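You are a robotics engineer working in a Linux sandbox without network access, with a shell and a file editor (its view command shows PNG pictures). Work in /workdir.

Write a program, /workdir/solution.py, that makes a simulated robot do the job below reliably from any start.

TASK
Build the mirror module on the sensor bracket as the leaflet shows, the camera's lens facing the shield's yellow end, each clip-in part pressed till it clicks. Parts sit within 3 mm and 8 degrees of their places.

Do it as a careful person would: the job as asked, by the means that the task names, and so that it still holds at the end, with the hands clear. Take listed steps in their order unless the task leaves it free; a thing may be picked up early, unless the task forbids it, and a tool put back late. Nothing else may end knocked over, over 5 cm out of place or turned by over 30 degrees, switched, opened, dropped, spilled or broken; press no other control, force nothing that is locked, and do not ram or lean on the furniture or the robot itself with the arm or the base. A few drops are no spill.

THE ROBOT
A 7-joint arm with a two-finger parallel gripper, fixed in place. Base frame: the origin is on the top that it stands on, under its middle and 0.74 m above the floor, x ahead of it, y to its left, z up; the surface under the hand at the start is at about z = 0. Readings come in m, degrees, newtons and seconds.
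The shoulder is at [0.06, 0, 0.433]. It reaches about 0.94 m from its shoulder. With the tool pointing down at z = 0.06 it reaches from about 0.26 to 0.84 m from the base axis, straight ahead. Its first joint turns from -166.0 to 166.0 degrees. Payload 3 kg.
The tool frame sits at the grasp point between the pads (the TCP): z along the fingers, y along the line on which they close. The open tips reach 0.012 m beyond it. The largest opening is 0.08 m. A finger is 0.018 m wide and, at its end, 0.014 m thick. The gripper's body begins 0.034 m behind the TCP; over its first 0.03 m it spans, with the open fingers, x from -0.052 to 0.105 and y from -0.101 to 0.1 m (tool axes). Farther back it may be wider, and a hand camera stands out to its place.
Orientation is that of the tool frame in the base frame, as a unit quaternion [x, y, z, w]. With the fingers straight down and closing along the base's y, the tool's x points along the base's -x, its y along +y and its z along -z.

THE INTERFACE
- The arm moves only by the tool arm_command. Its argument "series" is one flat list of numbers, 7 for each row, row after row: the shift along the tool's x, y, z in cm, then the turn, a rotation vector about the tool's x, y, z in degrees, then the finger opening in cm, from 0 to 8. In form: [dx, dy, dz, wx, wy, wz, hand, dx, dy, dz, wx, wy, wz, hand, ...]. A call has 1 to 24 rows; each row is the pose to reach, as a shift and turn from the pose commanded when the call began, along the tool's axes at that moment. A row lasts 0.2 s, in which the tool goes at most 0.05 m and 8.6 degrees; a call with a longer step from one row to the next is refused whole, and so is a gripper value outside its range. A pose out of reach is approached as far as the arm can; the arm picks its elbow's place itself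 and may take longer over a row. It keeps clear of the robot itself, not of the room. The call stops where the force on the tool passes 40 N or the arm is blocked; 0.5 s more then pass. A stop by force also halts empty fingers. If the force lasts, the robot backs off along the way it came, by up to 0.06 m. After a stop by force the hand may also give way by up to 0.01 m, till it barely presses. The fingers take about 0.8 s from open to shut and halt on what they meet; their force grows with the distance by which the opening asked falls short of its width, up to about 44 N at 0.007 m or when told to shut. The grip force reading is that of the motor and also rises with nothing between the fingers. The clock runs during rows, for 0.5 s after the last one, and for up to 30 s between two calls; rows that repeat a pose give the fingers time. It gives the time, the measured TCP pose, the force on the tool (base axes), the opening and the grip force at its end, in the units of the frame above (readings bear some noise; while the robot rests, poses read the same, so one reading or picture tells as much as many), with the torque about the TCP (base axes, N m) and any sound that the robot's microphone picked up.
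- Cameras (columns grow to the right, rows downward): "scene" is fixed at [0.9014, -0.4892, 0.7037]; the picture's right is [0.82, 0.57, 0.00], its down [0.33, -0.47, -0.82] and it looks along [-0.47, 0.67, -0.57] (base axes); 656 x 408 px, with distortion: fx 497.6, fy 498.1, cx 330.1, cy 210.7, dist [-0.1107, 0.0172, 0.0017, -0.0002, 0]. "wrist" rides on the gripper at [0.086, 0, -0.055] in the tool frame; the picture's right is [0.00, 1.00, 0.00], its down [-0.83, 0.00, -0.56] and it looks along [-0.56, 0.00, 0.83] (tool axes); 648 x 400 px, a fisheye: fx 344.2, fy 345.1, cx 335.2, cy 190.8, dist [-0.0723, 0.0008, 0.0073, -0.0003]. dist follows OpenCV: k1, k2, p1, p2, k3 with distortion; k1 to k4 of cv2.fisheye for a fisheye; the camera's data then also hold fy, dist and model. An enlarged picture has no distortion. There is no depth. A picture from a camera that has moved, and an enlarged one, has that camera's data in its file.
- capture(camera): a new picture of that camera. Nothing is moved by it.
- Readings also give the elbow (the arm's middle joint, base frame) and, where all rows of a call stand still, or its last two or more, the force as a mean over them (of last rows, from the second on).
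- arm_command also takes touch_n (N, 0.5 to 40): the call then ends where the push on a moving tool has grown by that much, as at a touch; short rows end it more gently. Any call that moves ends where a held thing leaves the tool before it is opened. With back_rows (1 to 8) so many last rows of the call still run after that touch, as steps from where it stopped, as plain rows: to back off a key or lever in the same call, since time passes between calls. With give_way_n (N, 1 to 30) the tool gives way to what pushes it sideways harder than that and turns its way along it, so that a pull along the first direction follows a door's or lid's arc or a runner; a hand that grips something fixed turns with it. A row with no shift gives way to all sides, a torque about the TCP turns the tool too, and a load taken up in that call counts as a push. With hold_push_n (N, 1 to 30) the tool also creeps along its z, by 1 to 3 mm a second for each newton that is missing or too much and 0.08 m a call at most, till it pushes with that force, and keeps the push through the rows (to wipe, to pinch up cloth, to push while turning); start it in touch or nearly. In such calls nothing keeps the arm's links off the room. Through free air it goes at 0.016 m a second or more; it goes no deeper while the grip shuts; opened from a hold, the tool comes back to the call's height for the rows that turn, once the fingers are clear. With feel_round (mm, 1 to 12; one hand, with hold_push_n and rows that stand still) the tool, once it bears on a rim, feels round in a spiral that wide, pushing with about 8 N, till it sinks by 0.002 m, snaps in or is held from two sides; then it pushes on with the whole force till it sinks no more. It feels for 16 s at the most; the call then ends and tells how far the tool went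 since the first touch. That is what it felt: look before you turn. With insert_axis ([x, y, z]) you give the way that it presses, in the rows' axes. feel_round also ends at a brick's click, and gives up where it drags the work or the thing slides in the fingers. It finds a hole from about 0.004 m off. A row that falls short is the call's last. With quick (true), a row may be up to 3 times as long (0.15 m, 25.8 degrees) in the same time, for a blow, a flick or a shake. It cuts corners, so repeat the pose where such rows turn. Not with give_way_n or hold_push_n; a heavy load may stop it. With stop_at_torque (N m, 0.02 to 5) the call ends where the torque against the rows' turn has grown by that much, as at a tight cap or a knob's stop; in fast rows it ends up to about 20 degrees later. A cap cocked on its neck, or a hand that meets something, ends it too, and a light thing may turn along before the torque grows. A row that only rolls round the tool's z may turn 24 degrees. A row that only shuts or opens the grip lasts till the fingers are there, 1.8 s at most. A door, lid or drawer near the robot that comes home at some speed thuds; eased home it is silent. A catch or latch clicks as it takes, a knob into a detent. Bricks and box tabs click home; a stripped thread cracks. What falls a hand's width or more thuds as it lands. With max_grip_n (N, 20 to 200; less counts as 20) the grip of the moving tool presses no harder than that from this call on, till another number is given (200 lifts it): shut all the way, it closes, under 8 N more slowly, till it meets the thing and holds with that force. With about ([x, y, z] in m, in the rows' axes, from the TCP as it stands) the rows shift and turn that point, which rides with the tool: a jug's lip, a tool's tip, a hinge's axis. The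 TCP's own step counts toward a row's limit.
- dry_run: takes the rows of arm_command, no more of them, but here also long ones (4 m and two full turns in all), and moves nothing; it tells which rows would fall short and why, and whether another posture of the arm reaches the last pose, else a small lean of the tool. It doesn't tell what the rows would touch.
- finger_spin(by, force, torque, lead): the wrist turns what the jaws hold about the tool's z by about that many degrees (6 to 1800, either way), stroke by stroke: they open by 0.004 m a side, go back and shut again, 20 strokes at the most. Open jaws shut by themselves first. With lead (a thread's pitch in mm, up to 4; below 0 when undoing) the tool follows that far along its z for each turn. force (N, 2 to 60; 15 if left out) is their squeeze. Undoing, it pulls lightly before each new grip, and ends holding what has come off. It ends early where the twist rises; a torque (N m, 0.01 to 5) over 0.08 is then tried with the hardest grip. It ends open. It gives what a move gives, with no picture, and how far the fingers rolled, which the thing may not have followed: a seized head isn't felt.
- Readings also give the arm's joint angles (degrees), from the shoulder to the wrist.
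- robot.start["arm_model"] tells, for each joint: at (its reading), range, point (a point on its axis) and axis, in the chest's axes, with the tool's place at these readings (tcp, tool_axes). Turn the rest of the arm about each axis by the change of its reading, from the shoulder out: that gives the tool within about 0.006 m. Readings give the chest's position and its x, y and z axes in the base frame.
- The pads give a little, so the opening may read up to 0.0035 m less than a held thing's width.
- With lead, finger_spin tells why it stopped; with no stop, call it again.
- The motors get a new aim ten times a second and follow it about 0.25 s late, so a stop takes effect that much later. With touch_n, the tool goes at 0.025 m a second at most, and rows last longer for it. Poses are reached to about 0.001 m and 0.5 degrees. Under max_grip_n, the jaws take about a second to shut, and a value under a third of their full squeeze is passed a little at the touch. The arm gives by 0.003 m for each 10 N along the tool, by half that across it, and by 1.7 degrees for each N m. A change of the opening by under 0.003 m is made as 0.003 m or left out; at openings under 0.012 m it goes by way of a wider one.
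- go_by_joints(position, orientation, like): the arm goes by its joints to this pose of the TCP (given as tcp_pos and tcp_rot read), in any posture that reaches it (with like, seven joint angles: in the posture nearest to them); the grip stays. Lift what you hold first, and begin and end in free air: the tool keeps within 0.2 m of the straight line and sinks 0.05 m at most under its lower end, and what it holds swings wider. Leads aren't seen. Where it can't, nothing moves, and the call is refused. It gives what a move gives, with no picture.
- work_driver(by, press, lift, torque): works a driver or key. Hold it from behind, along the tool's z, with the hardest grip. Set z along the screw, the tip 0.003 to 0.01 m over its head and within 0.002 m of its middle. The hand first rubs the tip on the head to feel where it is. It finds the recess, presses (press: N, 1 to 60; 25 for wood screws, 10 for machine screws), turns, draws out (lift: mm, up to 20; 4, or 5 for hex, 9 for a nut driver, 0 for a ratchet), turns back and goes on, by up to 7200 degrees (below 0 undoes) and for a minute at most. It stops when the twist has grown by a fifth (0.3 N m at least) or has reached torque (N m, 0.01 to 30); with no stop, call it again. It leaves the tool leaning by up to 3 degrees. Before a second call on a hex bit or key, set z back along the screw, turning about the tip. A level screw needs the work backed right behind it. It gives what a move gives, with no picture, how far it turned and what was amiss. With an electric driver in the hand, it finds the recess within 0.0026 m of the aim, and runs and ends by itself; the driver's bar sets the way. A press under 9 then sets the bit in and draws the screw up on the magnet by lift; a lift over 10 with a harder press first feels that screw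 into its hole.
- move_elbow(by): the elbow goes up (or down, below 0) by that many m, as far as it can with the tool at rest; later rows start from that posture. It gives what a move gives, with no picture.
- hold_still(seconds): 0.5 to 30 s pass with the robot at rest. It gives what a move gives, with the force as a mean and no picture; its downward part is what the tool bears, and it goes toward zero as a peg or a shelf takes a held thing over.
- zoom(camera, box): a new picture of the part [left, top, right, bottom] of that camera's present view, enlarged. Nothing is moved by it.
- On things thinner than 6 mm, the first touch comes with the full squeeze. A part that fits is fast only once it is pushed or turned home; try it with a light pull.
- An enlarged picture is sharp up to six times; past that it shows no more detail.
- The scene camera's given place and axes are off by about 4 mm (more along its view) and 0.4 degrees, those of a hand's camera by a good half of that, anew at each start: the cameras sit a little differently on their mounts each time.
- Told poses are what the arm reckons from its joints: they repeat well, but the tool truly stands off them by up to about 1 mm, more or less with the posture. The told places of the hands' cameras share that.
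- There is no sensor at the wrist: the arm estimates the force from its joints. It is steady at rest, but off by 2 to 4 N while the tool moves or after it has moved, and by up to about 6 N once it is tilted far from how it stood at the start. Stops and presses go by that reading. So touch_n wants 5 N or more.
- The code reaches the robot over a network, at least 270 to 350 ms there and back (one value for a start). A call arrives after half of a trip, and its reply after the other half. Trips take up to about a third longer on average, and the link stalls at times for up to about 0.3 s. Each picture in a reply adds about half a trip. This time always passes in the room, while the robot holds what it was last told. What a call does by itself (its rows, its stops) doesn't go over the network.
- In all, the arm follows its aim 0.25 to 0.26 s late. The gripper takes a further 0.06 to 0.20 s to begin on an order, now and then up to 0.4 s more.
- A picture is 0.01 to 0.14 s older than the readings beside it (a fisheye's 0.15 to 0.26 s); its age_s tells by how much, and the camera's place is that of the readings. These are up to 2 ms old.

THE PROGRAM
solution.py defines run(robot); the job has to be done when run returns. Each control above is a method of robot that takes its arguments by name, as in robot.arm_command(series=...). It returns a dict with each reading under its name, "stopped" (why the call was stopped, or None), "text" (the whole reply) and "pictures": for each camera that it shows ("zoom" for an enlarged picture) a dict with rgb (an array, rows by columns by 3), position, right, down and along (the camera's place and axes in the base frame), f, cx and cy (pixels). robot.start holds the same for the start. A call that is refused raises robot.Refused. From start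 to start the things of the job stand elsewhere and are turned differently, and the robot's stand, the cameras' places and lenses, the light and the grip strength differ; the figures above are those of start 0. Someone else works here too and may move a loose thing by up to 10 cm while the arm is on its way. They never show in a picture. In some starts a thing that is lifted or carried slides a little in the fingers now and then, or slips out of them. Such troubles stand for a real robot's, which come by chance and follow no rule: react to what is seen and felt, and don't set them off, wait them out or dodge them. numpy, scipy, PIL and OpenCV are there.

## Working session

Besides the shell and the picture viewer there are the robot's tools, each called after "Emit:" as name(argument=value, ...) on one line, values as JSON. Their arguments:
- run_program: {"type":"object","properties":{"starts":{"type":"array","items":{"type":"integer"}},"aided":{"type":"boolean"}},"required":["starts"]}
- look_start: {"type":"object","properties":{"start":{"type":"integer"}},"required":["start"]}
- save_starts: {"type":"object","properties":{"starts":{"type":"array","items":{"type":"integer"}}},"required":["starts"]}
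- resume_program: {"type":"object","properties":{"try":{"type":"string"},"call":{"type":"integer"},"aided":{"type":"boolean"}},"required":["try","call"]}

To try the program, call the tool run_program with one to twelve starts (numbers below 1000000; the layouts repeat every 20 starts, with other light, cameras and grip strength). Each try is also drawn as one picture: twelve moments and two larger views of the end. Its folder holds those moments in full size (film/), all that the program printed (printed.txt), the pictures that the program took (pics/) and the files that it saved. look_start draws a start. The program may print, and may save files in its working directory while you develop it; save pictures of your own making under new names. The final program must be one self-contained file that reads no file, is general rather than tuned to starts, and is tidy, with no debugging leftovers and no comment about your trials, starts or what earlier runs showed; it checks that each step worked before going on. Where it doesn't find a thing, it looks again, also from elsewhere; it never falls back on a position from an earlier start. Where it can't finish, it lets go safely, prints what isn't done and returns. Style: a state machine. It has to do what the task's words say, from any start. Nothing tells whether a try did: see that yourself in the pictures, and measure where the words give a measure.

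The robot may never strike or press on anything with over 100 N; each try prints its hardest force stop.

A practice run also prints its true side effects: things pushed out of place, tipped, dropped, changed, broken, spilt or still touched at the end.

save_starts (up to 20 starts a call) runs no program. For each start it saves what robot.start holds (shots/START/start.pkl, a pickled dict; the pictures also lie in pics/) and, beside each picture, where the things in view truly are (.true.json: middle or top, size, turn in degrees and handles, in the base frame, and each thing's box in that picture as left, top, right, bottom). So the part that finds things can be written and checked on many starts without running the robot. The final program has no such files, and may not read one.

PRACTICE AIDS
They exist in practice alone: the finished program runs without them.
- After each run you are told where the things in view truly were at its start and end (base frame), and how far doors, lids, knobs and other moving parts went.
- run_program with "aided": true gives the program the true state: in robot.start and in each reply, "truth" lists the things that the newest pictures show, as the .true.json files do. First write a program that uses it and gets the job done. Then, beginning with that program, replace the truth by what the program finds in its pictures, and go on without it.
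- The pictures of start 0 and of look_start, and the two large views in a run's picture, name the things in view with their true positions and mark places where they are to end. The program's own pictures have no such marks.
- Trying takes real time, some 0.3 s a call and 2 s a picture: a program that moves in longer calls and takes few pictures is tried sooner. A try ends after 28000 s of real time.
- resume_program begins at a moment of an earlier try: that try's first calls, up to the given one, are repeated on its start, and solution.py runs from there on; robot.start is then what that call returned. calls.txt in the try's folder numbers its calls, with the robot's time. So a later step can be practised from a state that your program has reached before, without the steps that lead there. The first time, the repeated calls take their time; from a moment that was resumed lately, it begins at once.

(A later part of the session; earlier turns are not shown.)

```bash
cd /workdir; cat src/27_parts.py src/50_arm.py src/55_room.py src/70_robot.py
```

```text
# ------------------------------------------------------------------------------------ the parts

PAD = 3 * MM                # the middle of the pads lies this far beyond the TCP
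X, Y = about_z(-90), np.eye(4)          # frames whose y is the line along which the jaws close


def upright(height):
    """The same for closing on a part's foot and top."""
    return pose((0, 0, height / 2 * MM)) @ about_x(90)


class Grips(namedtuple("Grips", "tools widths spans costs")):
    """Poses of the tool in a part's frame, each with the part's width between the pads, the width
    that the fingers have to pass, and a cost."""

    @classmethod
    def listed(cls, rows):
        return cls(*map(np.array, zip(*rows)))

    @classmethod
    def of(cls, shape, pinches):
        """`pinches` are (frame, width, {place along the face: cost}, {height: cost})."""
        found = []
        for frame, width, places, heights in pinches:
            span = max(width * MM, np.ptp(apply(inverse(frame), shape.hull)[:, 1]))
            for (along, cost), (height, more) in itertools.product(places.items(), heights.items()):
                pads = frame @ pose((-along * MM, 0, height * MM))
                for pitch, side in itertools.product(np.arange(0, 360, 6), (0, 180)):
                    tool = pads @ about_y(pitch) @ about_z(side) @ DOWN @ pose((0, 0, -PAD))
                    found.append((tool, width * MM, span, cost + more))
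        return cls.listed(found)


class Kind:
    """What the leaflet and the drawings tell of a part.  `turns` is the number of ways round that
    it fits, `depth` how far it sinks into its seat and `lever` how far off its middle it may be
    pressed.  It comes upright or in one of the `lying` ways; to be turned over it may also be put
    in the `tumbled` ways and held by `spare` pinches."""

    def __init__(self, name, shape, tone, turns, depth, pinches, spare, tumbled=(), lying=(), clicks=True, lever=20):
        self.name, self.shape, self.tone, self.clicks = name, shape, tone, clicks
        self.turns = [about_z(360 * k / turns) for k in range(turns)]
        self.round = turns > 4
        self.depth, self.lever = depth * MM, lever * MM
        self.grips = Grips.of(shape, pinches)
        self.pinches = pinches + [(frame, width, off_middle(places), off_middle(heights)) for frame, width, places, heights in spare]
        self.rests = [self.resting(rotation) for rotation in (np.eye(4), *lying)]
        self.all_rests = self.rests + [self.resting(rotation) for rotation in tumbled]
        self.radius = np.linalg.norm((shape.hull - shape.middle)[:, :2], axis=1).max()

    @cached_property
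    def all_grips(self):
        return Grips.of(self.shape, self.pinches)

    def resting(self, rotation):
        """The part turned like this and set down, its middle over the origin."""
        middle = apply(rotation, self.shape.middle)
        return pose((-middle[0], -middle[1], -apply(rotation, self.shape.hull)[:, 2].min())) @ rotation

    def at_rest(self, where):
        """The pose, of those in which the part comes, that is all but the same as this one; or None."""
        for rest, way_round in itertools.product(self.rests, self.turns):
            turned = where @ way_round @ inverse(rest)
            exact = pose(turned[:3, 3] * [1, 1, 0]) @ about_z(yaw_of(turned)) @ rest
            if self.alike(exact, where, 2 * MM, 4):
                return exact
        return None

    def askew(self, tools):
        """Which of these poses of the tool hold the part too far off its middle to press it home."""
        return np.linalg.norm(apply(tools, [[0, 0, PAD]])[..., 0, :2], axis=-1) > self.lever

    def apart(self, a, b):
        """Distance of the part's middle and least angle between two of its poses."""
        distance = np.linalg.norm(apply(a, self.shape.middle) - apply(b, self.shape.middle))
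        if self.round:
            return distance, np.degrees(np.arccos(np.clip(a[:3, 2] @ b[:3, 2], -1, 1)))
        return distance, min(gap(a @ way_round, b)[1] for way_round in self.turns)

    def alike(self, a, b, distance, angle):
        return np.all(np.less(self.apart(a, b), (distance, angle)))


def both_ways(costs):
    return {sign * along: cost for along, cost in costs.items() for sign in (1, -1)}


def off_middle(places):
    """Costs of some places for a spare pinch: the nearer to an edge, the higher."""
    return {place: 1.5 + 2 * abs(place - np.mean(places)) / max(np.ptp(places), 1) for place in places}


ON_SIDE, ON_END, FACE_DOWN = about_y(90), about_x(90), about_x(180)

LANE_CAMERA = Kind(
    "lane camera", CAMERA, "grey", 1, 7,
    [(X, 36, {0: 0, 10: 1.5, -10: 1.5}, {12: 0, 18: 0.1, 21: 0.8}), (pose((0, 4 * MM, 0)), 50, {0: 4}, {15: 0})],
    [(X, 36, (-16, 0, 16), (4, 11, 18)), (upright(23.9), 23.9, (-12, 0, 12), (-6, 4, 14))],
    [ON_END, FACE_DOWN, ON_SIDE, about_y(-90)])
GLARE_SHIELD = Kind(
    "glare shield", SHIELD, "dark", 1, 5,
    [(X, 36, {3: 0, 8: 0.8}, {12: 0, 16: 0.1, 19: 0.9}), (Y, 32, {0: 2}, {11: 0, 15: 0.5})],
    [(X, 36, (-11, -3, 4, 12), (3, 8, 13)), (Y, 32, (-13, 0, 13), (3, 8, 14))],
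    [ON_END, about_x(-90), about_x(165.4), ON_SIDE, about_y(-90)])
HUMIDITY_SENSOR = Kind(
    "humidity sensor", HUMIDITY, "blue", 2, 6,
    [(way, width, {0: cost}, {11: 0, 14: 0.1, 17.7: 0.3, 19.5: 1.2}) for way, width, cost in ((Y, 18, 0), (X, 28, 0.4))],
    [(X, 28, (-6, 0, 6), (2.4, 8.5, 14.6)), (Y, 18, (-8, 0, 8), (2.4, 8.5, 14.6)), (upright(17), 17, (-8, 0, 8), (-5, 0, 5))],
    [ON_END, ON_SIDE, FACE_DOWN])
SENSOR_LENS = Kind(
    "sensor lens", LENS, "orange", 24, 18,
    [(X, 32, {0: 0}, {11.2: 0, 14.6: 0.8})],
    [(X, 32, (-4, 0, 4), (6, 11.2, 14.6)), (upright(12), 12, (0,), (-10, 0, 10))],
    [ON_END], clicks=False)
LIGHT_SENSOR = Kind(
    "light sensor", LIGHT, "dark", 24, 6,
    [(X, 40, {0: 0}, {11.2: 0, 14.6: 0.4, 17.5: 2})],
    [(X, 40, (-4, 0, 4), (1.4, 8, 14.6)), (upright(16), 16, (0,), (-13, 0, 13))],
    [ON_END, FACE_DOWN])
SENSOR_COVER = Kind(
    "sensor cover", COVER, "dark", 2, 7,
    [(X, 56, both_ways({0: 0, 15: 1, 35: 3, 52: 5}), {20: 0.2, 27: 0, 31: 0.5})],
    [(X, 56, (-54, -20, 20, 54), (7, 18)), (upright(36), 36, (-20, 20), (-54, 0, 54))],
    [ON_END, ON_SIDE, FACE_DOWN])
MIRROR_STEM = Kind(
    "mirror stem", STEM, "dark", 2, 11,
    [(X, 18, both_ways({0: 0, 4: 0.5, 9: 2}), {33: 0}), (Y, 16, {0: 0.2}, {33: 0}),
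     (X, 26, {0: 1}, {50: 0}), (Y, 21.2, {0: 1}, {50: 0}),
     (X, 33.6, both_ways({0: 2, 5: 2.5}), {8: 0}), (upright(61), 61, {0: 3}, both_ways({0: 0, 4: 0.5, 7: 1.5}))],
    [(Y, 25.6, (-10, 0, 10), (6,))],
    lying=[about_x(93), about_y(95)])
MIRROR_HEAD = Kind(
    "mirror head", HEAD, "dark", 2, 9,
    [(Y, 56, both_ways({0: 0, 25: 1, 55: 3, 78: 5}), {16: 0, 20: 0.4})],
    [(Y, 56, (-86, -30, 30, 86), (10, 16)), (upright(26), 26, (-88, -30, 30, 88), (-16, 16))],
    [ON_SIDE, ON_END, FACE_DOWN], lever=6)

LEAFLET_STEPS = [(LANE_CAMERA, CAMERA_AT, DECK), (GLARE_SHIELD, SHIELD_AT, DECK),
                 (HUMIDITY_SENSOR, HUMIDITY_AT, DECK), (SENSOR_LENS, LENS_AT, DECK),
                 (LIGHT_SENSOR, LENS_AT, DECK + 12), (SENSOR_COVER, (-43, 25), DECK),
                 (SENSOR_COVER, (43, 25), DECK), (MIRROR_STEM, BUTTON_AT, DECK),
                 (MIRROR_HEAD, BUTTON_AT, DECK + 52)]


class Part:
    """One of the loose things.  `where` is None while its place isn't known; a part counts as
    `fallen` from when it is lost till it is seen to lie on the bench in the way that it came."""

    def __init__(self, kind):
        self.kind, self.where, self.seated, self.fallen = kind, None, False, False


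# ----------------------------------------------------------------------------------- kinematics

class Kinematics:
    """The arm's model, for many postures at once."""

    def __init__(self, start):
        model = start["arm_model"]
        chest = pose(start["chest position"], np.transpose(start["chest axes"]))
        self.at = np.array(model["at"], float)
        self.low, self.high = np.array(model["range"], float).T + [[2.5], [-2.5]]
        self.pivots = apply(chest, model["point"])
        self.axes = unit(model["axis"]) @ chest[:3, :3].T
        self.tool = chest @ pose(model["tcp"], Rotation.from_matrix(np.transpose(model["tool_axes"])).as_matrix())
        self.shoulder = self.pivots[1]
        self.crosses = np.cross(np.eye(3), self.axes[:, None])

    def forward(self, joints):
        """Poses of the tool, and the places and directions of the joints' axes."""
        angles = np.radians(joints - self.at)[:, :, None, None]
        turns = np.eye(3) + np.sin(angles) * self.crosses + (1 - np.cos(angles)) * (self.crosses @ self.crosses)
        rotation, shift = np.eye(3)[None], np.zeros((len(joints), 3))
        pivots, axes = [], []
        for k in range(7):
            pivots.append(rotation @ self.pivots[k] + shift)
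            rotation = rotation @ turns[:, k]
            shift = pivots[k] - rotation @ self.pivots[k]
            axes.append(rotation @ self.axes[k])
        return poses(shift, rotation) @ self.tool, np.stack(pivots, axis=1), np.stack(axes, axis=1)

    def plain_postures(self, tools, swivel=0):
        """First guesses, with the elbow up or swung aside by `swivel`."""
        wrist = tools[:, :3, 3] - 0.21 * tools[:, :3, 2] - self.shoulder
        bearing = np.degrees(np.arctan2(wrist[:, 1], wrist[:, 0]))
        lean = np.interp(np.hypot(wrist[:, 0], wrist[:, 1]), [0.2, 0.75], [-10, 60])
        bend = np.interp(lean, [-10, 60], [165, 60])
        roll = wrap(bearing - np.degrees(np.arctan2(-tools[:, 0, 1], tools[:, 1, 1])) + 45) - 45
        zero = np.zeros(len(tools))
        guess = np.c_[bearing - swivel, lean + abs(swivel) / 2, zero + swivel, bend, zero, 180 - lean - bend, roll]
        return np.clip(guess, self.low, self.high)

    def solve(self, tools, guess, rounds=24):
        """Joint angles near `guess` that put the tool at these poses, and which of them do."""
        joints = np.array(np.broadcast_to(guess, (len(tools), 7)), float)
        busy, done = np.arange(len(tools)), np.zeros(len(tools), bool)
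        for _ in range(rounds):
            now, pivots, axes = self.forward(joints[busy])
            swing = Rotation.from_matrix(tools[busy, :3, :3] @ now[:, :3, :3].transpose(0, 2, 1)).as_rotvec()
            miss = np.c_[tools[busy, :3, 3] - now[:, :3, 3], 0.2 * swing]
            done[busy] = np.linalg.norm(miss, axis=1) < 0.3 * MM
            left = ~done[busy]
            if not left.any():
                break
            rates = np.concatenate([np.cross(axes, now[:, None, :3, 3] - pivots), 0.2 * axes], axis=2)[left]
            busy, miss = busy[left], miss[left, :, None]
            room = np.minimum(joints[busy] - self.low, self.high - joints[busy])
            outward = (rates @ miss)[..., 0] * (joints[busy] - (self.low + self.high) / 2) > 0
            weighted = rates * np.where(outward, np.clip(room / 25, 0.001, 1), 1)[..., None]
            damping = (1e-5 + 0.1 * np.sum(miss**2, axis=1, keepdims=True)) * np.eye(6)
            step = weighted @ np.linalg.solve(rates.transpose(0, 2, 1) @ weighted + damping, miss)
            joints[busy] = np.clip(joints[busy] + np.degrees(step[..., 0]), self.low, self.high)
        return joints, done

    def strain(self, joints):
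        """Grows as joints near their limits and as the elbow leaves its plain place."""
        room = np.minimum(joints - self.low, self.high - joints)
        stretch = np.maximum(50 - joints[:, 3], 0) / 15
        return np.sum(np.maximum(1 - room / 15, 0)**2, axis=1) + stretch**2 + (joints[:, 2] / 90)**2


# ----------------------------------------------------------------------- keeping clear of things

PALM = MM * np.vstack([
    lattice((-21, -102, -35), (21, 102, -63), 21), lattice((-31, -102, -72), (31, 102, -106), 35),
    lattice((-53, -20, -46), (-53, 20, -82), 20), lattice((-44, -44, -112), (44, 88, -150), 44),
    apply(pose((95.5, 0, -66.5)) @ about_y(-34), lattice((-13, -13, -12), (13, 13, 12), 26)),
    apply(pose((58, 0, -84)) @ about_y(-23), lattice((-28, -9, -9), (28, 9, 9), 28))])
FINGER = MM * np.vstack([lattice((-9, 0, -6), (9, 14, 12), 9), lattice((-9, 11, -15), (9, 20, -15), 9),
                         lattice((-9, 11, -24), (9, 25, -24), 14)])
JAW = Shape([prism(oblong(20, 15, at=(0, 7)), -7, 12.5), np.vstack([level(oblong(23, 9, at=(0, 11)), -6), level(oblong(24, 26, at=(0, 14)), -35)])], step=50)
HOUSING = Shape([block(44, 210, -110, -33)], step=50)
NEAR = 0.02                 # clearances beyond this all count the same

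STAND = Shape([block(346, 343, 70, 100, at=(-27, 41.5)), prism(circle(128, facets=12), 0, 70),
               block(250, 230, 100, 240, 70, at=(30, 0)), prism(circle(35, (-160, 170), facets=8), 100, 1400)], step=50)
COLUMN = Shape([prism(circle(80, (60, 0), facets=12), 240, 520)], step=50)
WALL = Shape([block(4000, 200, 0, 2000, at=(0, 520))], step=500)


def hand_points(tools, openings):
    """Points of the hand at these poses and openings, and the margin that each wants."""
    one = FINGER + np.broadcast_to(openings, len(tools))[:, None, None] * [0, 0.5, 0]
    local = np.concatenate([np.broadcast_to(PALM, (len(tools), *PALM.shape)), one, one * [1, -1, 1]], axis=1)
    return apply(tools, local), np.r_[np.full(len(PALM), 1.5 * MM), np.zeros(2 * len(FINGER))]


def hand_shapes(tool, opening):
    """What of the hand stands in its own camera's way, as (shape, pose)."""
    return [(HOUSING, tool), *[(JAW, tool @ about_z(side) @ pose((0, opening / 2, 0))) for side in (0, 180)]]


def link_points(pivots):
    """Balls along the arm, from the elbow to the hand."""
    elbow, wrist, flange = pivots[:, 3], pivots[:, 5], pivots[:, 6]
    forearm = [elbow + (wrist - elbow) * share for share in np.linspace(0, 1, 7)]
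    axis = unit(np.cross(np.cross(flange - wrist, wrist - elbow), flange - wrist))
    return np.stack([*forearm, flange, flange + 0.05 * axis, flange - 0.05 * axis], axis=1), \
        np.array([0.085, 0.08, 0.075, 0.075, 0.08, 0.085, 0.075, 0.06, 0.055, 0.055])


def skin(shape):
    """A few points along a shape's edges."""
    return shape.points[::max(1, len(shape.points) // 110)]


class Room:
    """Everything that the arm has to keep clear of, as far as it is known."""

    def __init__(self, parts):
        self.parts = parts
        self.bracket = self.leaflet = self.bench = None
        self.cartons = []           # (shape, pose) of those that have been measured
        self.floor = 0.28           # the hand stays above this while it isn't known what stands below

    def furniture(self):
        """(shape, pose, margin) of what is fixed."""
        fixed = [(STAND, np.eye(4), 4), (BRACKET, self.bracket, 0.6), (LEAFLET, self.leaflet, 10), (WALL, self.bracket, 10),
                 *[(shape, where, 4) for shape, where in self.cartons]]
        return [(shape, where, margin * MM) for shape, where, margin in fixed if where is not None]

    def things(self, but=None):
        """The same with all known parts but one."""
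        return self.furniture() + [(part.kind.shape, part.where, (0.6 if part.seated else 2) * MM)
                                   for part in self.parts if part is not but and part.where is not None]

    def shapes(self, but=None):
        return [(shape, where) for shape, where, _ in self.things(but) if shape is not WALL] + [(COLUMN, np.eye(4))]

    def clearance(self, points, radii, things, table=True):
        """For each set of balls, the room left between it and these things."""
        flat, radii = points.reshape(-1, 3), np.broadcast_to(radii, points.shape[:2]).ravel()
        out = np.minimum(flat[:, 2] - radii - self.floor, NEAR) if table else np.full(len(flat), NEAR)
        low, high = flat.min(axis=0, initial=9), flat.max(axis=0, initial=-9)
        for shape, where, margin in things:
            corners = apply(where, shape.hull)
            reach = radii.max(initial=0) + margin + NEAR
            if np.all((corners.min(axis=0) - reach < high) & (corners.max(axis=0) + reach > low)):
                near = np.flatnonzero(flat[:, 2] - radii < corners[:, 2].max() + margin + NEAR)
                apart = shape.distance(apply(inverse(where), flat[near]), radii[near] + margin, NEAR)
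                out[near] = np.minimum(out[near], apart)
        if table and self.bench is not None:
            out = np.minimum(out, self.bench.from_cartons(flat) - radii)
        return out.reshape(points.shape[:2]).min(axis=1)

    def for_hand(self, tools, openings, things):
        return self.clearance(*hand_points(tools, openings), [*things, (COLUMN, np.eye(4), 0)])

    def for_links(self, pivots, things):
        return self.clearance(*link_points(pivots), things)


# ------------------------------------------------------------------------------ moving and looking

GIVE = np.array([0.1, 0.1, 0.3]) * MM           # how far the arm yields to a newton, in the base's axes


class Arm:
    """The robot's controls, in poses, with its latest readings."""

    def __init__(self, robot):
        self.robot, self.model = robot, Kinematics(robot.start)
        self.opening = robot.start["grip_width"]
        self.clicks = 0             # clips heard to snap shut, less those heard to pop open
        self.read(robot.start)

    def read(self, reply):
        self.tool = pose(reply["tcp_pos"], Rotation.from_quat(reply["tcp_rot"]).as_matrix())
        self.joints, self.width = np.array(reply["joint angles"]), reply["grip_width"]
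        self.force = np.array(reply["contact_force"])
        heard = "".join(line for line in reply["text"].splitlines() if line.startswith("heard"))
        self.clicks += heard.count("snap") - heard.count("pop")
        self.stopped = reply["stopped"]
        return self.stopped is None

    def rows(self, steps, **options):
        series = [float(value) for step in steps for value in (*step, np.clip(self.opening * 100, 0, 8))]
        return self.read(self.robot.arm_command(series=series, **options))

    def line(self, goal, stride=0.02, **options):
        """Goes straight to a pose.  Tells whether it went there without a stop."""
        while True:
            change = inverse(self.tool) @ goal
            distance, angle = gap(self.tool, goal)
            count = int(max(distance / stride, angle / 6)) + 1
            shares = np.minimum(np.arange(1, min(count + 4, 24) + 1) / count, 1)        # the last rows let it settle
            if not self.rows(shares[:, None] * np.r_[change[:3, 3] * 100, turn_of(change)], **options):
                return False
            if count <= 21 or gap(self.tool, goal)[0] > distance - stride:
                return gap(self.tool, goal)[0] < 0.004

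    def jaws(self, opening):
        if abs(opening - self.opening) > 0.5 * MM:
            self.opening = opening
            self.rows(np.zeros((1, 6)))

    def bear(self, force):
        """Shifts the aim so that the tool, which is in touch with something, bears about this force."""
        shift = self.tool[:3, :3].T @ ((self.force - force) * GIVE)
        self.rows(np.minimum(np.arange(1, 7) / 3, 1)[:, None] * np.r_[shift * 100, 0, 0, 0])

    def pushing(self, force, way):
        """Options that keep up a push along a direction of the base frame."""
        return {"hold_push_n": force, "insert_axis": (self.tool[:3, :3].T @ way).tolist()}

    def swing(self, joints):
        """Goes to a posture in legs so short that each keeps to the straight line between the angles."""
        start = self.joints
        legs = int(np.max(np.abs(joints - start) / [55, 55, 60, 70, 80, 80, 120])) + 1
        postures = start + np.arange(1, legs + 1)[:, None] / legs * (joints - start)
        for posture, tool in zip(postures, self.model.forward(postures)[0]):
            turned = Rotation.from_matrix(tool[:3, :3]).as_quat()
            reply = self.robot.go_by_joints(position=tool[:3, 3].tolist(), orientation=turned.tolist(), like=posture.tolist())
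            if not self.read(reply):
                return False
        return True

    def settle(self):
        self.read(self.robot.hold_still(seconds=0.5))


class Eyes:
    """The hand's camera."""

    def __init__(self, robot, arm):
        self.robot, self.arm = robot, arm
        self.lens = View(robot.start["pictures"]["wrist"])
        self.place = inverse(arm.tool) @ self.lens.told         # in the tool's frame, as told
        self.mount = np.eye(4)

    def hand(self):
        return hand_shapes(self.arm.tool, self.arm.width)

    def scene(self):
        return View(self.robot.capture(camera="scene")["pictures"]["scene"])

    def on_hand(self, picture):
        """The camera's told place and the tool's differ by an offset, so the place is taken from the tool."""
        axes = np.array([picture["right"], picture["down"], picture["along"]]).T
        return View({**picture, "position": self.arm.tool[:3, 3] - axes @ inverse(self.place)[:3, 3]}, self.mount)

    def wide(self):
        return self.on_hand(self.robot.capture(camera="wrist")["pictures"]["wrist"])

    def close(self, points):
        """An enlarged picture that takes in these points."""
        pixels = self.lens.pixels(apply(inverse(self.arm.tool @ self.place @ self.mount), points))
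        size = np.array(self.lens.rgb.shape[1::-1])
        low, high = np.clip([pixels.min(axis=0), pixels.max(axis=0)], 0, size)
        half = np.clip(np.max(high - low) / 2 + 8, 56, size[1] / 2)
        middle = np.clip((low + high) / 2, half, size - half)
        box = np.clip(np.r_[middle - half, middle + half], 0, np.tile(size, 2))
        return self.on_hand(self.robot.zoom(camera="wrist", box=box.tolist())["pictures"]["zoom"])
```

```bash
cd /workdir; cat src/60_plan.py src/62_route.py; tail -40 runs/027_start20/log.txt; cat dev/log.py
```

```text
# --------------------------------------------------------------------------- grips and set-downs

PLAY = 9 * MM               # the jaws open by this much more than a part's width
SEAT_PLAY = 6 * MM          # the same at a seat
HOVER = 2.5 * MM            # fingertips stop this far over a part before they feel for it
WAY = 0.07                  # length of the straight way to and from a part
FAIR, REGRIP = 3.0, 3.0     # the cost of a move that is good enough, and that of changing the grip


def tip_poses():
    """Poses of the shut hand, leaning every way, with the lowest spot of its fingertips at the origin."""
    found = []
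    for yaw, pitch, roll in itertools.product(range(0, 360, 12), range(-56, 57, 8), (0, -12, 12, -24, 24)):
        tool = about_z(yaw) @ DOWN @ about_x(roll) @ about_y(pitch)
        found.append(tool @ pose(np.sign(tool[2, :3].round(3)) * [9, 14, 12] * MM))
    return np.array(found)


TIPS = tip_poses()
Stop = namedtuple("Stop", "where tool way joints seat")


class Station(namedtuple("Station", "tools costs ways joints")):
    """How each of some grips serves a part at one place: the tool's pose, what it costs (infinite
    if it doesn't do), the straight way out from there, and the arm's posture at that way's end."""

    @classmethod
    def cheapest(cls, stations):
        """For each grip, the best of some stations."""
        best = np.argmin([station.costs for station in stations], axis=0)
        return cls(*(np.array(column)[best, np.arange(len(best))] for column in zip(*stations)))

    def stop(self, grips, index, seat=False):
        tool = self.tools[index]
        return Stop(tool @ inverse(grips.tools[index]), tool, self.ways[index], self.joints[index], seat)


class Move(namedtuple("Move", "cost width span pick put")):
    """A part is taken at one stop and put at the other; with no width, it is dragged there."""

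    def grip(self, tool):
        return Grips.listed([(tool, self.width, self.span, 0)])


class Planner:
    """Chooses how to take a part and where to put it next."""

    def __init__(self, model, room):
        self.model, self.room = model, room
        self.refused = []

    def postures(self, tools):
        joints, done = self.model.solve(tools, self.model.plain_postures(tools))
        for swivel in (60, -60):
            joints[~done], done[~done] = self.model.solve(tools[~done], self.model.plain_postures(tools[~done], swivel))
        return joints, done

    def station(self, part, where, grips, seat=False, lifted=True):
        room, tools, openings = self.room, where @ grips.tools, grips.spans + (SEAT_PLAY if seat else PLAY)
        station = Station(tools, np.full(len(tools), np.inf), np.zeros((len(tools), 3)), np.zeros((len(tools), 7)))
        others = room.things(but=part)
        things = [*others, (part.kind.shape, where, 0)]
        lean = lean_of(tools)
        bother = (lean / 20)**2 + 3 * REGRIP * part.kind.askew(grips.tools) if seat else (lean / 32)**2
        index = np.flatnonzero((lean < (50 if seat else 68)) & ~self.was_refused(tools))
        index = index[apply(tools[index], FINGER)[..., 2].min(axis=1, initial=1) > 1.5 * MM]
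        tight = np.zeros(len(tools))
        tight[index] = room.for_hand(tools[index], openings[index], others)
        index = index[tight[index] > 0]
        low = np.zeros((len(tools), 7))
        low[index], done = self.postures(tools[index])
        index = index[done]
        index = index[room.for_links(self.model.forward(low[index])[1], others) > 0]
        outward = unit((where[:3, 3] - self.model.shoulder) * [1, 1, 0])
        ways = [UP] if seat else [-tools[:, :3, 2], UP, unit(outward + 0.5 * UP)]
        for rank, way in enumerate(ways):
            way = WAY * np.broadcast_to(way, (len(tools), 3))
            left = index[np.isinf(station.costs[index])]
            for share in (0, 0.12, 0.25, 0.45, 0.7, 1):
                shifts = poses(share * way[left])
                clear = room.for_hand(shifts @ tools[left], openings[left], things) > 0
                if share and lifted and not seat:
                    clear &= room.clearance(apply(shifts @ where, skin(part.kind.shape)), 0, others, False) > -1.5 * MM
                left = left[clear]
            high, done = self.model.solve(poses(way[left]) @ tools[left], low[left])
            done &= np.abs(high - low[left]).max(axis=1, initial=0) < 35
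            left, high = left[done], high[done]
            station.ways[left], station.joints[left] = way[left], high
            station.costs[left] = (bother[left] + 0.5 * rank + self.model.strain(low[left]) + 0.5 * self.model.strain(high)
                                   + 0.6 * (1 - tight[left] / NEAR)**4 + 2 * ramp(tight[left], MM, 0))
        return station

    def was_refused(self, tools):
        out = np.zeros(len(tools), bool)
        for tool in self.refused:
            out |= np.all(np.abs(tools - tool)[:, :3] < [0.06, 0.06, 0.06, 0.006], axis=(1, 2))
        return out

    def any_way_round(self, part, where, grips, seat=False):
        """The station for the best of the ways round that the part fits.  Like grips are tried once."""
        count = len(part.kind.turns)
        tools = np.concatenate([way_round @ grips.tools for way_round in part.kind.turns])
        keys = np.rint(tools[:, :3] * [100, 100, 100, 5000] + 0.23).astype(int).reshape(len(tools), -1)
        _, once, same = np.unique(keys, axis=0, return_index=True, return_inverse=True)
        joint = self.station(part, where, Grips(tools[once], None, np.tile(grips.spans, count)[once], None), seat)
        return Station.cheapest([Station(*(column[index] for column in joint)) for index in same.reshape(count, -1)])

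    def eased(self, part, where, grips, angle):
        """The station for letting a part go while it still stands on an edge, so that the hand leans less."""
        shape, tools = part.kind.shape, where @ grips.tools
        middle = apply(where, shape.middle)
        axes = unit(np.cross(tools[:, :3, 2], -UP))
        tilts = [Rotation.from_rotvec(axes * angle * share, degrees=True).as_matrix() for share in (1, 1.5, 1.7)]
        heights = [-np.min(tilt[:, 2] @ (apply(where, shape.hull) - middle).T, axis=1) for tilt in tilts]
        tilted = poses(middle * [1, 1, 0] + heights[0][:, None] * UP, tilts[0]) @ pose(-middle) @ tools
        tilted[(lean_of(tools) < 40) | (heights[2] < heights[1])] = np.eye(4)        # needless, or it would topple
        station = self.station(part, where, grips._replace(tools=inverse(where) @ tilted))
        return station._replace(costs=station.costs + angle / 10)

    def free_spots(self, part):
        """Two points on bare bench, in easy reach, with room for the part."""
        spots = self.room.bench.bare_spots(part.kind.radius + 0.02)
        reach = np.linalg.norm((spots - self.model.shoulder)[:, :2], axis=1)
        spots, reach = spots[np.abs(reach - 0.5) < 0.2], reach[np.abs(reach - 0.5) < 0.2]
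        apart = np.full(len(spots), 0.25)
        for shape, where, _ in self.room.things(but=part):
            apart = np.minimum(apart, shape.distance(apply(inverse(where), spots + 0.01 * UP), 0 * apart, 0.25))
        apart -= part.kind.radius
        costs = (np.abs(reach - 0.48) * 3 + np.linalg.norm((spots - self.room.bracket[:3, 3])[:, :2], axis=1)
                 + 8 * np.maximum(0.08 - apart, 0) + np.where(apart > 0.012, 0, np.inf))
        for _ in range(2):
            if np.isfinite(costs).any():
                spot = spots[np.argmin(costs)]
                costs[np.linalg.norm(spots - spot, axis=1) < 0.12] = np.inf
                yield pose(spot) @ about_z(np.degrees(np.arctan2(*(spot - self.model.shoulder)[1::-1])))

    def put_station(self, part, where, grips):
        plain = self.station(part, where, grips)
        return plain, Station.cheapest([plain, *(self.eased(part, where, grips, angle) for angle in (12, 24) if part.fallen)])

    def next_move(self, part, seat, held=None):
        """The best way to bring the part to its seat or, where no one grip does that, to a place
        on the bench from which it can get there.  `held` is the grip of a part in the hand."""
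        kind = part.kind
        grips, rests = (kind.all_grips, kind.all_rests) if part.fallen else (kind.grips, kind.rests)
        now = held or grips
        pick = None if held else self.any_way_round(part, part.where, grips)
        taking = now.costs + (0 if held else pick.costs)
        if np.isinf(taking).all():
            return None
        seating = self.any_way_round(part, seat, grips, True)
        firsts = [self.any_way_round(part, seat, held, True) if held else seating]
        totals = taking + firsts[0].costs[None]
        picks, puts = [], []
        for spot, rest in itertools.product(self.free_spots(part), rests):
            if totals.min() < (FAIR if not picks else FAIR + REGRIP + 1 if len(picks) % (8 * len(rests)) else np.inf):
                break
            for where in (spot @ about_z(yaw) @ rest for yaw in range(0, 360, 45)):
                again, put = self.put_station(part, where, grips)
                picks.append(again.costs + grips.costs)
                puts.append(put.costs)
                firsts.append(self.put_station(part, where, held)[1] if held else put)
            onward = direct = REGRIP + np.min(picks + seating.costs, axis=1)
            for _ in range(2):
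                leaving = np.min(0.5 * np.array(puts) + onward[:, None], axis=0)
                onward = np.minimum(direct, REGRIP + np.min(0.5 * np.array(picks) + leaving, axis=1))
            totals = np.vstack([totals[:1], 0.5 * (taking + [put.costs for put in firsts[1:]]) + onward[:, None]])
        place, index = np.unravel_index(np.argmin(totals), totals.shape)
        if np.isinf(totals[place, index]):
            return None
        return Move(totals[place, index], now.widths[index], now.spans[index], pick and pick.stop(now, index),
                    firsts[place].stop(now, index, place == 0))

    def anywhere(self, part, held):
        """A stop on the bench for a held part, whichever way up that leaves it."""
        in_hand = inverse(held.tools[0])
        for spot, lift, yaw in itertools.product(self.free_spots(part), (0, 0.005, 0.012), range(0, 360, 45)):
            where = spot @ about_z(yaw) @ pose((0, 0, lift)) @ part.kind.resting(DOWN @ in_hand)
            station = self.station(part, where, held)
            if np.isfinite(station.costs[0]):
                return station.stop(held, 0)
        return None

    def awkwardness(self, part, where):
        """Grows as a part lies too near or too far, or close to other things."""
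        reach = np.linalg.norm((apply(where, part.kind.shape.middle) - self.model.shoulder)[:2])
        cost = 30 * max(abs(reach - 0.5) - 0.16, 0)
        for shape, place, _ in self.room.things(but=part):
            points = apply(inverse(place) @ where, skin(part.kind.shape))
            cost += (1 - shape.distance(points, np.zeros(len(points)), 0.06).min() / 0.06)**2
        return cost

    def touches(self, part, shares):
        """Poses of the shut fingers just over the part, as grips, these shares of the way to its ends."""
        shape = part.kind.shape
        top, length = apply(part.where, shape.hull)[:, 2].max() + HOVER, np.argmax(shape.high - shape.low)
        found = []
        for share in shares:
            spot = apply(part.where, shape.middle + share * (shape.high - shape.middle) * np.eye(3)[length])
            tools = inverse(part.where) @ pose((*spot[:2], top)) @ TIPS
            found += [(tool, 0, -PLAY, 3 * abs(share) + cost) for tool, cost in zip(tools, 2 * np.abs(TIPS[:, 2, 1]))]
        return Grips.listed(found)

    def press_stop(self, part):
        """The best way to set the fingertips on the part's middle, or None."""
        grips = self.touches(part, [0])
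        station = self.station(part, part.where, grips, lifted=False)
        return station.stop(grips, np.argmin(station.costs + grips.costs)) if np.isfinite(station.costs).any() else None

    def drag_move(self, part):
        """The best way to draw a part over the bench, by the fingertips, to a handier place."""
        grips, others = self.touches(part, (0, 0.4, -0.4, 0.75, -0.75)), self.room.things(but=part)
        start = self.station(part, part.where, grips, lifted=False)
        order = np.argsort(start.costs + grips.costs)[:np.isfinite(start.costs).sum()][:150]
        spots = self.room.bench.bare_spots(0.03)
        shifts = [length * turn([0, 0, way])[:, 0] for way in range(0, 360, 15) for length in (0.04, 0.07, 0.1)]
        shifts.sort(key=lambda shift: self.awkwardness(part, pose(shift) @ part.where) + 3 * np.linalg.norm(shift))
        lying = apply(part.where, skin(part.kind.shape))
        room = min(self.room.clearance(lying[None], 0, others, False)[0], 4 * MM) - MM
        for shift in shifts[:40] if len(order) else ():
            steps = poses(np.linspace(0.125, 1, 8)[:, None] * shift)
            end = apply(steps[-1] @ part.where, part.kind.shape.middle)
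            if (self.room.clearance(apply(steps, lying), 0, others, False).min() < room
                    or np.linalg.norm((spots - end)[:, :2], axis=1).min() > 0.03):
                continue
            index, joints = order, start.joints[order]
            for step in steps[[0, 2, 4, 7]]:
                tools = step @ start.tools[index]
                joints, done = self.model.solve(tools, joints)
                done &= self.room.for_hand(tools, 0, others) > 0
                done &= self.room.for_links(self.model.forward(joints)[1], others) > 0
                index, joints = index[done], joints[done]
            if len(index):
                pick = start.stop(grips, index[0])
                put = pick._replace(where=steps[-1] @ pick.where, tool=steps[-1] @ pick.tool)
                return Move(start.costs[index[0]], 0, -PLAY, pick, put)
        return None


# ------------------------------------------------------------------------------- ways through air

LEVERS = np.radians([0.6, 0.6, 0.45, 0.45, 0.25, 0.25, 0.12])       # travel of the hand for a degree
BERTH = 0.014               # room kept in passing


class Router:
    """Finds postures to go through, and postures to look from."""

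    def __init__(self, planner):
        self.planner, self.model, self.room = planner, planner.model, planner.room
        self.trail = []             # earlier chains, by which the arm can go back

    def room_at(self, joints, opening, load=None):
        """Clearance of the arm in these postures; `load` is (part, its pose in the tool's frame)."""
        tools, pivots, _ = self.model.forward(joints)
        things = self.room.things(but=load and load[0])
        room = np.minimum(self.room.for_hand(tools, opening, things), self.room.for_links(pivots, things))
        if load:
            points = apply(tools @ load[1], skin(load[0].kind.shape))
            room = np.minimum(room, self.room.clearance(points, 0, [*things, (COLUMN, np.eye(4), 0)]))
        return room

    def waypoints(self, ends):
        """Postures above both ends and above the way between them."""
        seeds = np.array([ends[0], ends[1], *[ends[0] + (ends[1] - ends[0]) * share for share in (0.3, 0.7)]])
        tools, starts = [], []
        for seed, tool in zip(seeds, self.model.forward(seeds)[0]):
            out = (tool[:3, 3] - self.model.shoulder) * [1, 1, 0]
            reach = np.linalg.norm(out)
            for rise in (0.04, 0.1, 0.18, 0.3):
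                for wanted in {reach, np.clip(reach, 0.27, 0.75), np.clip(reach, 0.36, 0.6), 0.4}:
                    tools.append(pose(unit(out) * (wanted - reach) + rise * UP) @ tool)
                    starts.append(seed)
        joints, done = self.model.solve(np.array(tools), np.array(starts))
        return joints[done]

    def route(self, start, goal, opening, load=None, shun=()):
        """The shortest chain of postures whose links are clear, with a wide berth if that can be; or None."""
        nodes = np.vstack([start, goal, self.waypoints([start, goal]), *self.trail[-3:]])
        for berth in (BERTH, BERTH / 4):
            chain = self.chain(nodes, berth, lambda joints: self.room_at(joints, opening, load), shun)
            if chain is not None:
                self.trail.append(chain[:-1])
                return chain
        return None

    def chain(self, nodes, berth, room_at, shun):
        """Links the first two postures by way of the others."""
        room = room_at(nodes)
        keep = (room > berth) | (np.arange(len(nodes)) < 2)
        nodes, room = nodes[keep], np.minimum(room[keep], berth)
        lengths = np.linalg.norm((nodes[:, None] - nodes) * LEVERS, axis=2) + 0.06
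        for a, b in shun:
            at = [np.argmin(np.abs(nodes - end).sum(axis=1)) for end in (a, b)]
            lengths[at[0], at[1]] = np.inf
        clear = set()
        for _ in range(250):
            before = dijkstra(lengths, indices=0, return_predecessors=True)[1]
            if before[1] < 0:
                break
            chain = [1]
            while chain[0]:
                chain.insert(0, before[chain[0]])
            for a, b in zip(chain, chain[1:]):
                if (a, b) not in clear:
                    travel = np.abs(nodes[b] - nodes[a]) @ LEVERS
                    shares = np.linspace(0, 1, int(travel / 0.022) + 3)
                    wanted = np.minimum(*[room[end] + 0.12 * np.maximum(travel * away - 0.08, 0)
                                          for end, away in ((a, shares), (b, 1 - shares))])
                    found = room_at(nodes[a] + shares[:, None] * (nodes[b] - nodes[a]))
                    if np.any(found < np.minimum(wanted, berth) - MM):
                        lengths[a, b] = np.inf
                        break
                    clear.add((a, b))
            else:
                return nodes[chain]
        return None

    def viewpoints(self, target, distance, joints, camera, headings=range(0, 360, 20), slant=0):
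        """Postures, best first, in which the camera (its pose in the tool's frame) faces `target`."""
        choices = np.array(list(itertools.product(headings, (-15, 0, 15, 30, 45), (0.85, 1, 1.2))))
        tools = np.array([pose(target) @ about_z(heading) @ about_y(-tilt) @ DOWN @ about_z(90)
                          @ pose((0, 0, -distance * scale)) @ about_x(-5) @ inverse(camera)
                          for heading, tilt, scale in choices])
        postures, done = self.planner.postures(tools)
        done[done] = self.room_at(postures[done], 0.08) > BERTH
        eyes, aim = (tools @ camera)[:, :3, 3], target + 0.015 * UP
        for shape, where, _ in [*self.room.furniture(), (COLUMN, np.eye(4), 0)]:
            done &= ~shape.hides(apply(inverse(where), eyes), apply(inverse(where), aim)) | (shape is BRACKET)
        costs = (((choices[:, 1] - slant) / 25)**2 + 3 * np.abs(choices[:, 2] - 1) + self.model.strain(postures)
                 + 1.5 * np.linalg.norm((postures - joints) * LEVERS, axis=1))
        return postures[done][np.argsort(costs[done])]
 301 -- snap 0 call 153
 301 == glare shield: cost 0.2 w 0 lean 8 > 8 seat False tilt 0 > 0
 314   look [0.9, 0.1, 0.31, 0.11] 0.90
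 314     moved [-0.26 -0.2   0.2 ] 0.0
 324   drag touch [-0.41  0.02 -3.63] [-2.7 -1.7  3.3]
      [326] stopped in row 2: the force on the tool passed its limit at 40 N (the readings are from after the stop); the commanded pose is now the measured one
 326   drag end [-37.27  -0.17  -2.03] [-0.1 -1.2 -1.5]
 330   look [0.07, 0.06, 0.07, 0.05] 0.90
 330     moved [-38.01  -0.22  -0.47] 0.6


import traceback as _tb, pickle as _pk, os as _os
_log = open("log.txt", "w")
_read = Arm.read
def _read2(self, reply):
    self.t = reply["t"]
    for l in reply["text"].splitlines():
        if l.startswith(("out of", "stopped")) and "changed by as much" not in l or l.startswith("heard") and l.count("snap") != l.count(",") + 1:
            _log.write(f"      [{self.t:.0f}] {l[:170]}\n")
    before = getattr(self, "tool", None)
    out = _read(self, reply)
    if before is not None and _last[0] == "hold_still" and gap(before, self.tool)[0] > 0.0015: _log.write(f"      [{self.t:.0f}] settled {_last[0]} {gap(before, self.tool)[0] * 1000:.1f}\n")
    return out
_last = [None]
Arm.read = _read2
def _say(self, text):
    _log.write(f"{self.arm.t:4.0f} {text}\n"); _log.flush()
Job.say = _say
np.set_printoptions(precision=2, suppress=True, linewidth=170)
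class _Robot:
    def __init__(s, r): s.watch, s.seen = None, 0; s.r, s.n, s.start, s.Refused = r, 0, r.start, r.Refused
    def __getattr__(s, k):
        f = getattr(s.r, k)
        def g(**a):
            s.n += 1; _last[0] = k
            r = f(**a)
            for t in (r.get("truth") or []) if s.watch and r.get("pictures") else ():
                if t["name"] == s.watch: _log.write(f"      TRUE {t['name']} {t['centre']} yaw {t['yaw']} tilt {t['tilt']} z {t['foot_top_z']}\n"); s.seen += 1
            if s.seen: s.watch, s.seen = None, 0
            return r
        return g
_snaps = []
def _snap(job, tag, **more):
    b = job.room.bench
    _snaps.append(dict(tag=tag, call=job.robot.n, t=job.arm.t, step=job.step, bracket=job.room.bracket, leaflet=job.room.leaflet, floor=job.room.floor,
        parts=[(p.where, p.seated) for p in job.parts], fallen=[p.fallen for p in job.parts], mount=job.eyes.mount, place=job.eyes.place, joints=job.arm.joints, opening=job.arm.opening,
        bench=b and (np.packbits(b.table), np.packbits(b.card), b.to_carton.astype(np.float16)), in_hand=job.in_hand, refused=list(job.planner.refused),
        cartons=[(c.high-c.low,w) for c,w in job.room.cartons], part=job.part and job.parts.index(job.part), **more))
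    _pk.dump(dict(start={k: v for k, v in job.robot.start.items() if k not in ("pictures", "truth")}, lens={k: v for k, v in job.robot.start["pictures"]["wrist"].items() if k != "rgb"}, snaps=_snaps), open("snaps.pk", "wb"))
_choose, _travel = Job.choose, Job.travel
def _choose2(self):
    _snap(self, "choose"); self.say(f"-- snap {len(_snaps) - 1} call {self.robot.n}")
    return _choose(self)
def _travel2(self, goal):
    ok = _travel(self, goal)
    if not ok: _snap(self, "travel", goal=goal); self.say(f"   NO ROUTE snap {len(_snaps) - 1}")
    return ok
Job.choose, Job.travel = _choose2, _travel2
_lost = Job.lost
def _lost2(self):
    _snap(self, "lost")
    self.say(f"  in B frame {apply(inverse(self.room.bracket), self.arm.tool[:3, 3])} from {gap(self.arm.tool, self.move.pick.tool)[0] if self.move.pick else -1:.3f} to {gap(self.arm.tool, self.move.put.tool)[0]:.3f} call {self.robot.n}")
    return _lost(self)
Job.lost = _lost2
_examine = Job.examine
def _examine2(self, part, middle, radius):
    self.robot.watch, self.robot.seen = part.kind.name, 0; _snap(self, "examine", middle=middle, radius=radius, which=self.parts.index(part)); self.say(f"  -- examine snap {len(_snaps) - 1} call {self.robot.n}")
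    return _examine(self, part, middle, radius)
Job.examine = _examine2
_on_hand, _told = Eyes.on_hand, {}
def _on_hand2(self, picture):
    v = _on_hand(self, picture); _told[tuple(np.round([*picture["position"], *picture["along"]], 4))] = v.told[:3, 3]; _pk.dump(_told, open("told.pk", "wb"))
    return v
Eyes.on_hand = _on_hand2
def _restore(job, s):
    job.step, job.room.bracket, job.room.leaflet, job.room.floor = s["step"], s["bracket"], s["leaflet"], s["floor"]
    for p, (w, seated) in zip(job.parts, s["parts"]): p.where, p.seated = w, seated
    job.eyes.mount, job.eyes.place, job.arm.opening, job.in_hand = s["mount"], s["place"], s["opening"], s["in_hand"]
    for p, f in zip(job.parts, s.get("fallen", ())): p.fallen = f
    job.planner.refused = list(s["refused"]); job.part = None if s["part"] is None else job.parts[s["part"]]
    if s["bench"]:
        b = job.room.bench = Bench(s["bracket"])
        b.table, b.card = (np.unpackbits(a)[:b.table.size].reshape(b.table.shape) > 0 for a in s["bench"][:2]); job.room.cartons = [(Shape([block(*d[:2]/MM, 0, d[2]/MM)], step=10), w) for d, w in s.get('cartons', ())]; b.outline_cartons(job.room.shapes())
RESUME = None
def run(robot):
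    robot = _Robot(robot)
    if RESUME:
        d = RESUME_DATA; robot.start = {**d["start"], **robot.start, "pictures": {"wrist": {**d["lens"], "rgb": np.zeros((400, 648, 3), np.uint8)}}}
    job = Job(robot)
    if RESUME:
        _restore(job, d["snap"]); robot.n = d["snap"]["call"]; job.find_bracket = job.choose
    try:
        job.run()
    except Exception:
        _log.write(_tb.format_exc()); print(_tb.format_exc().splitlines()[-1])
    print("step", job.step)
    _log.flush()
```

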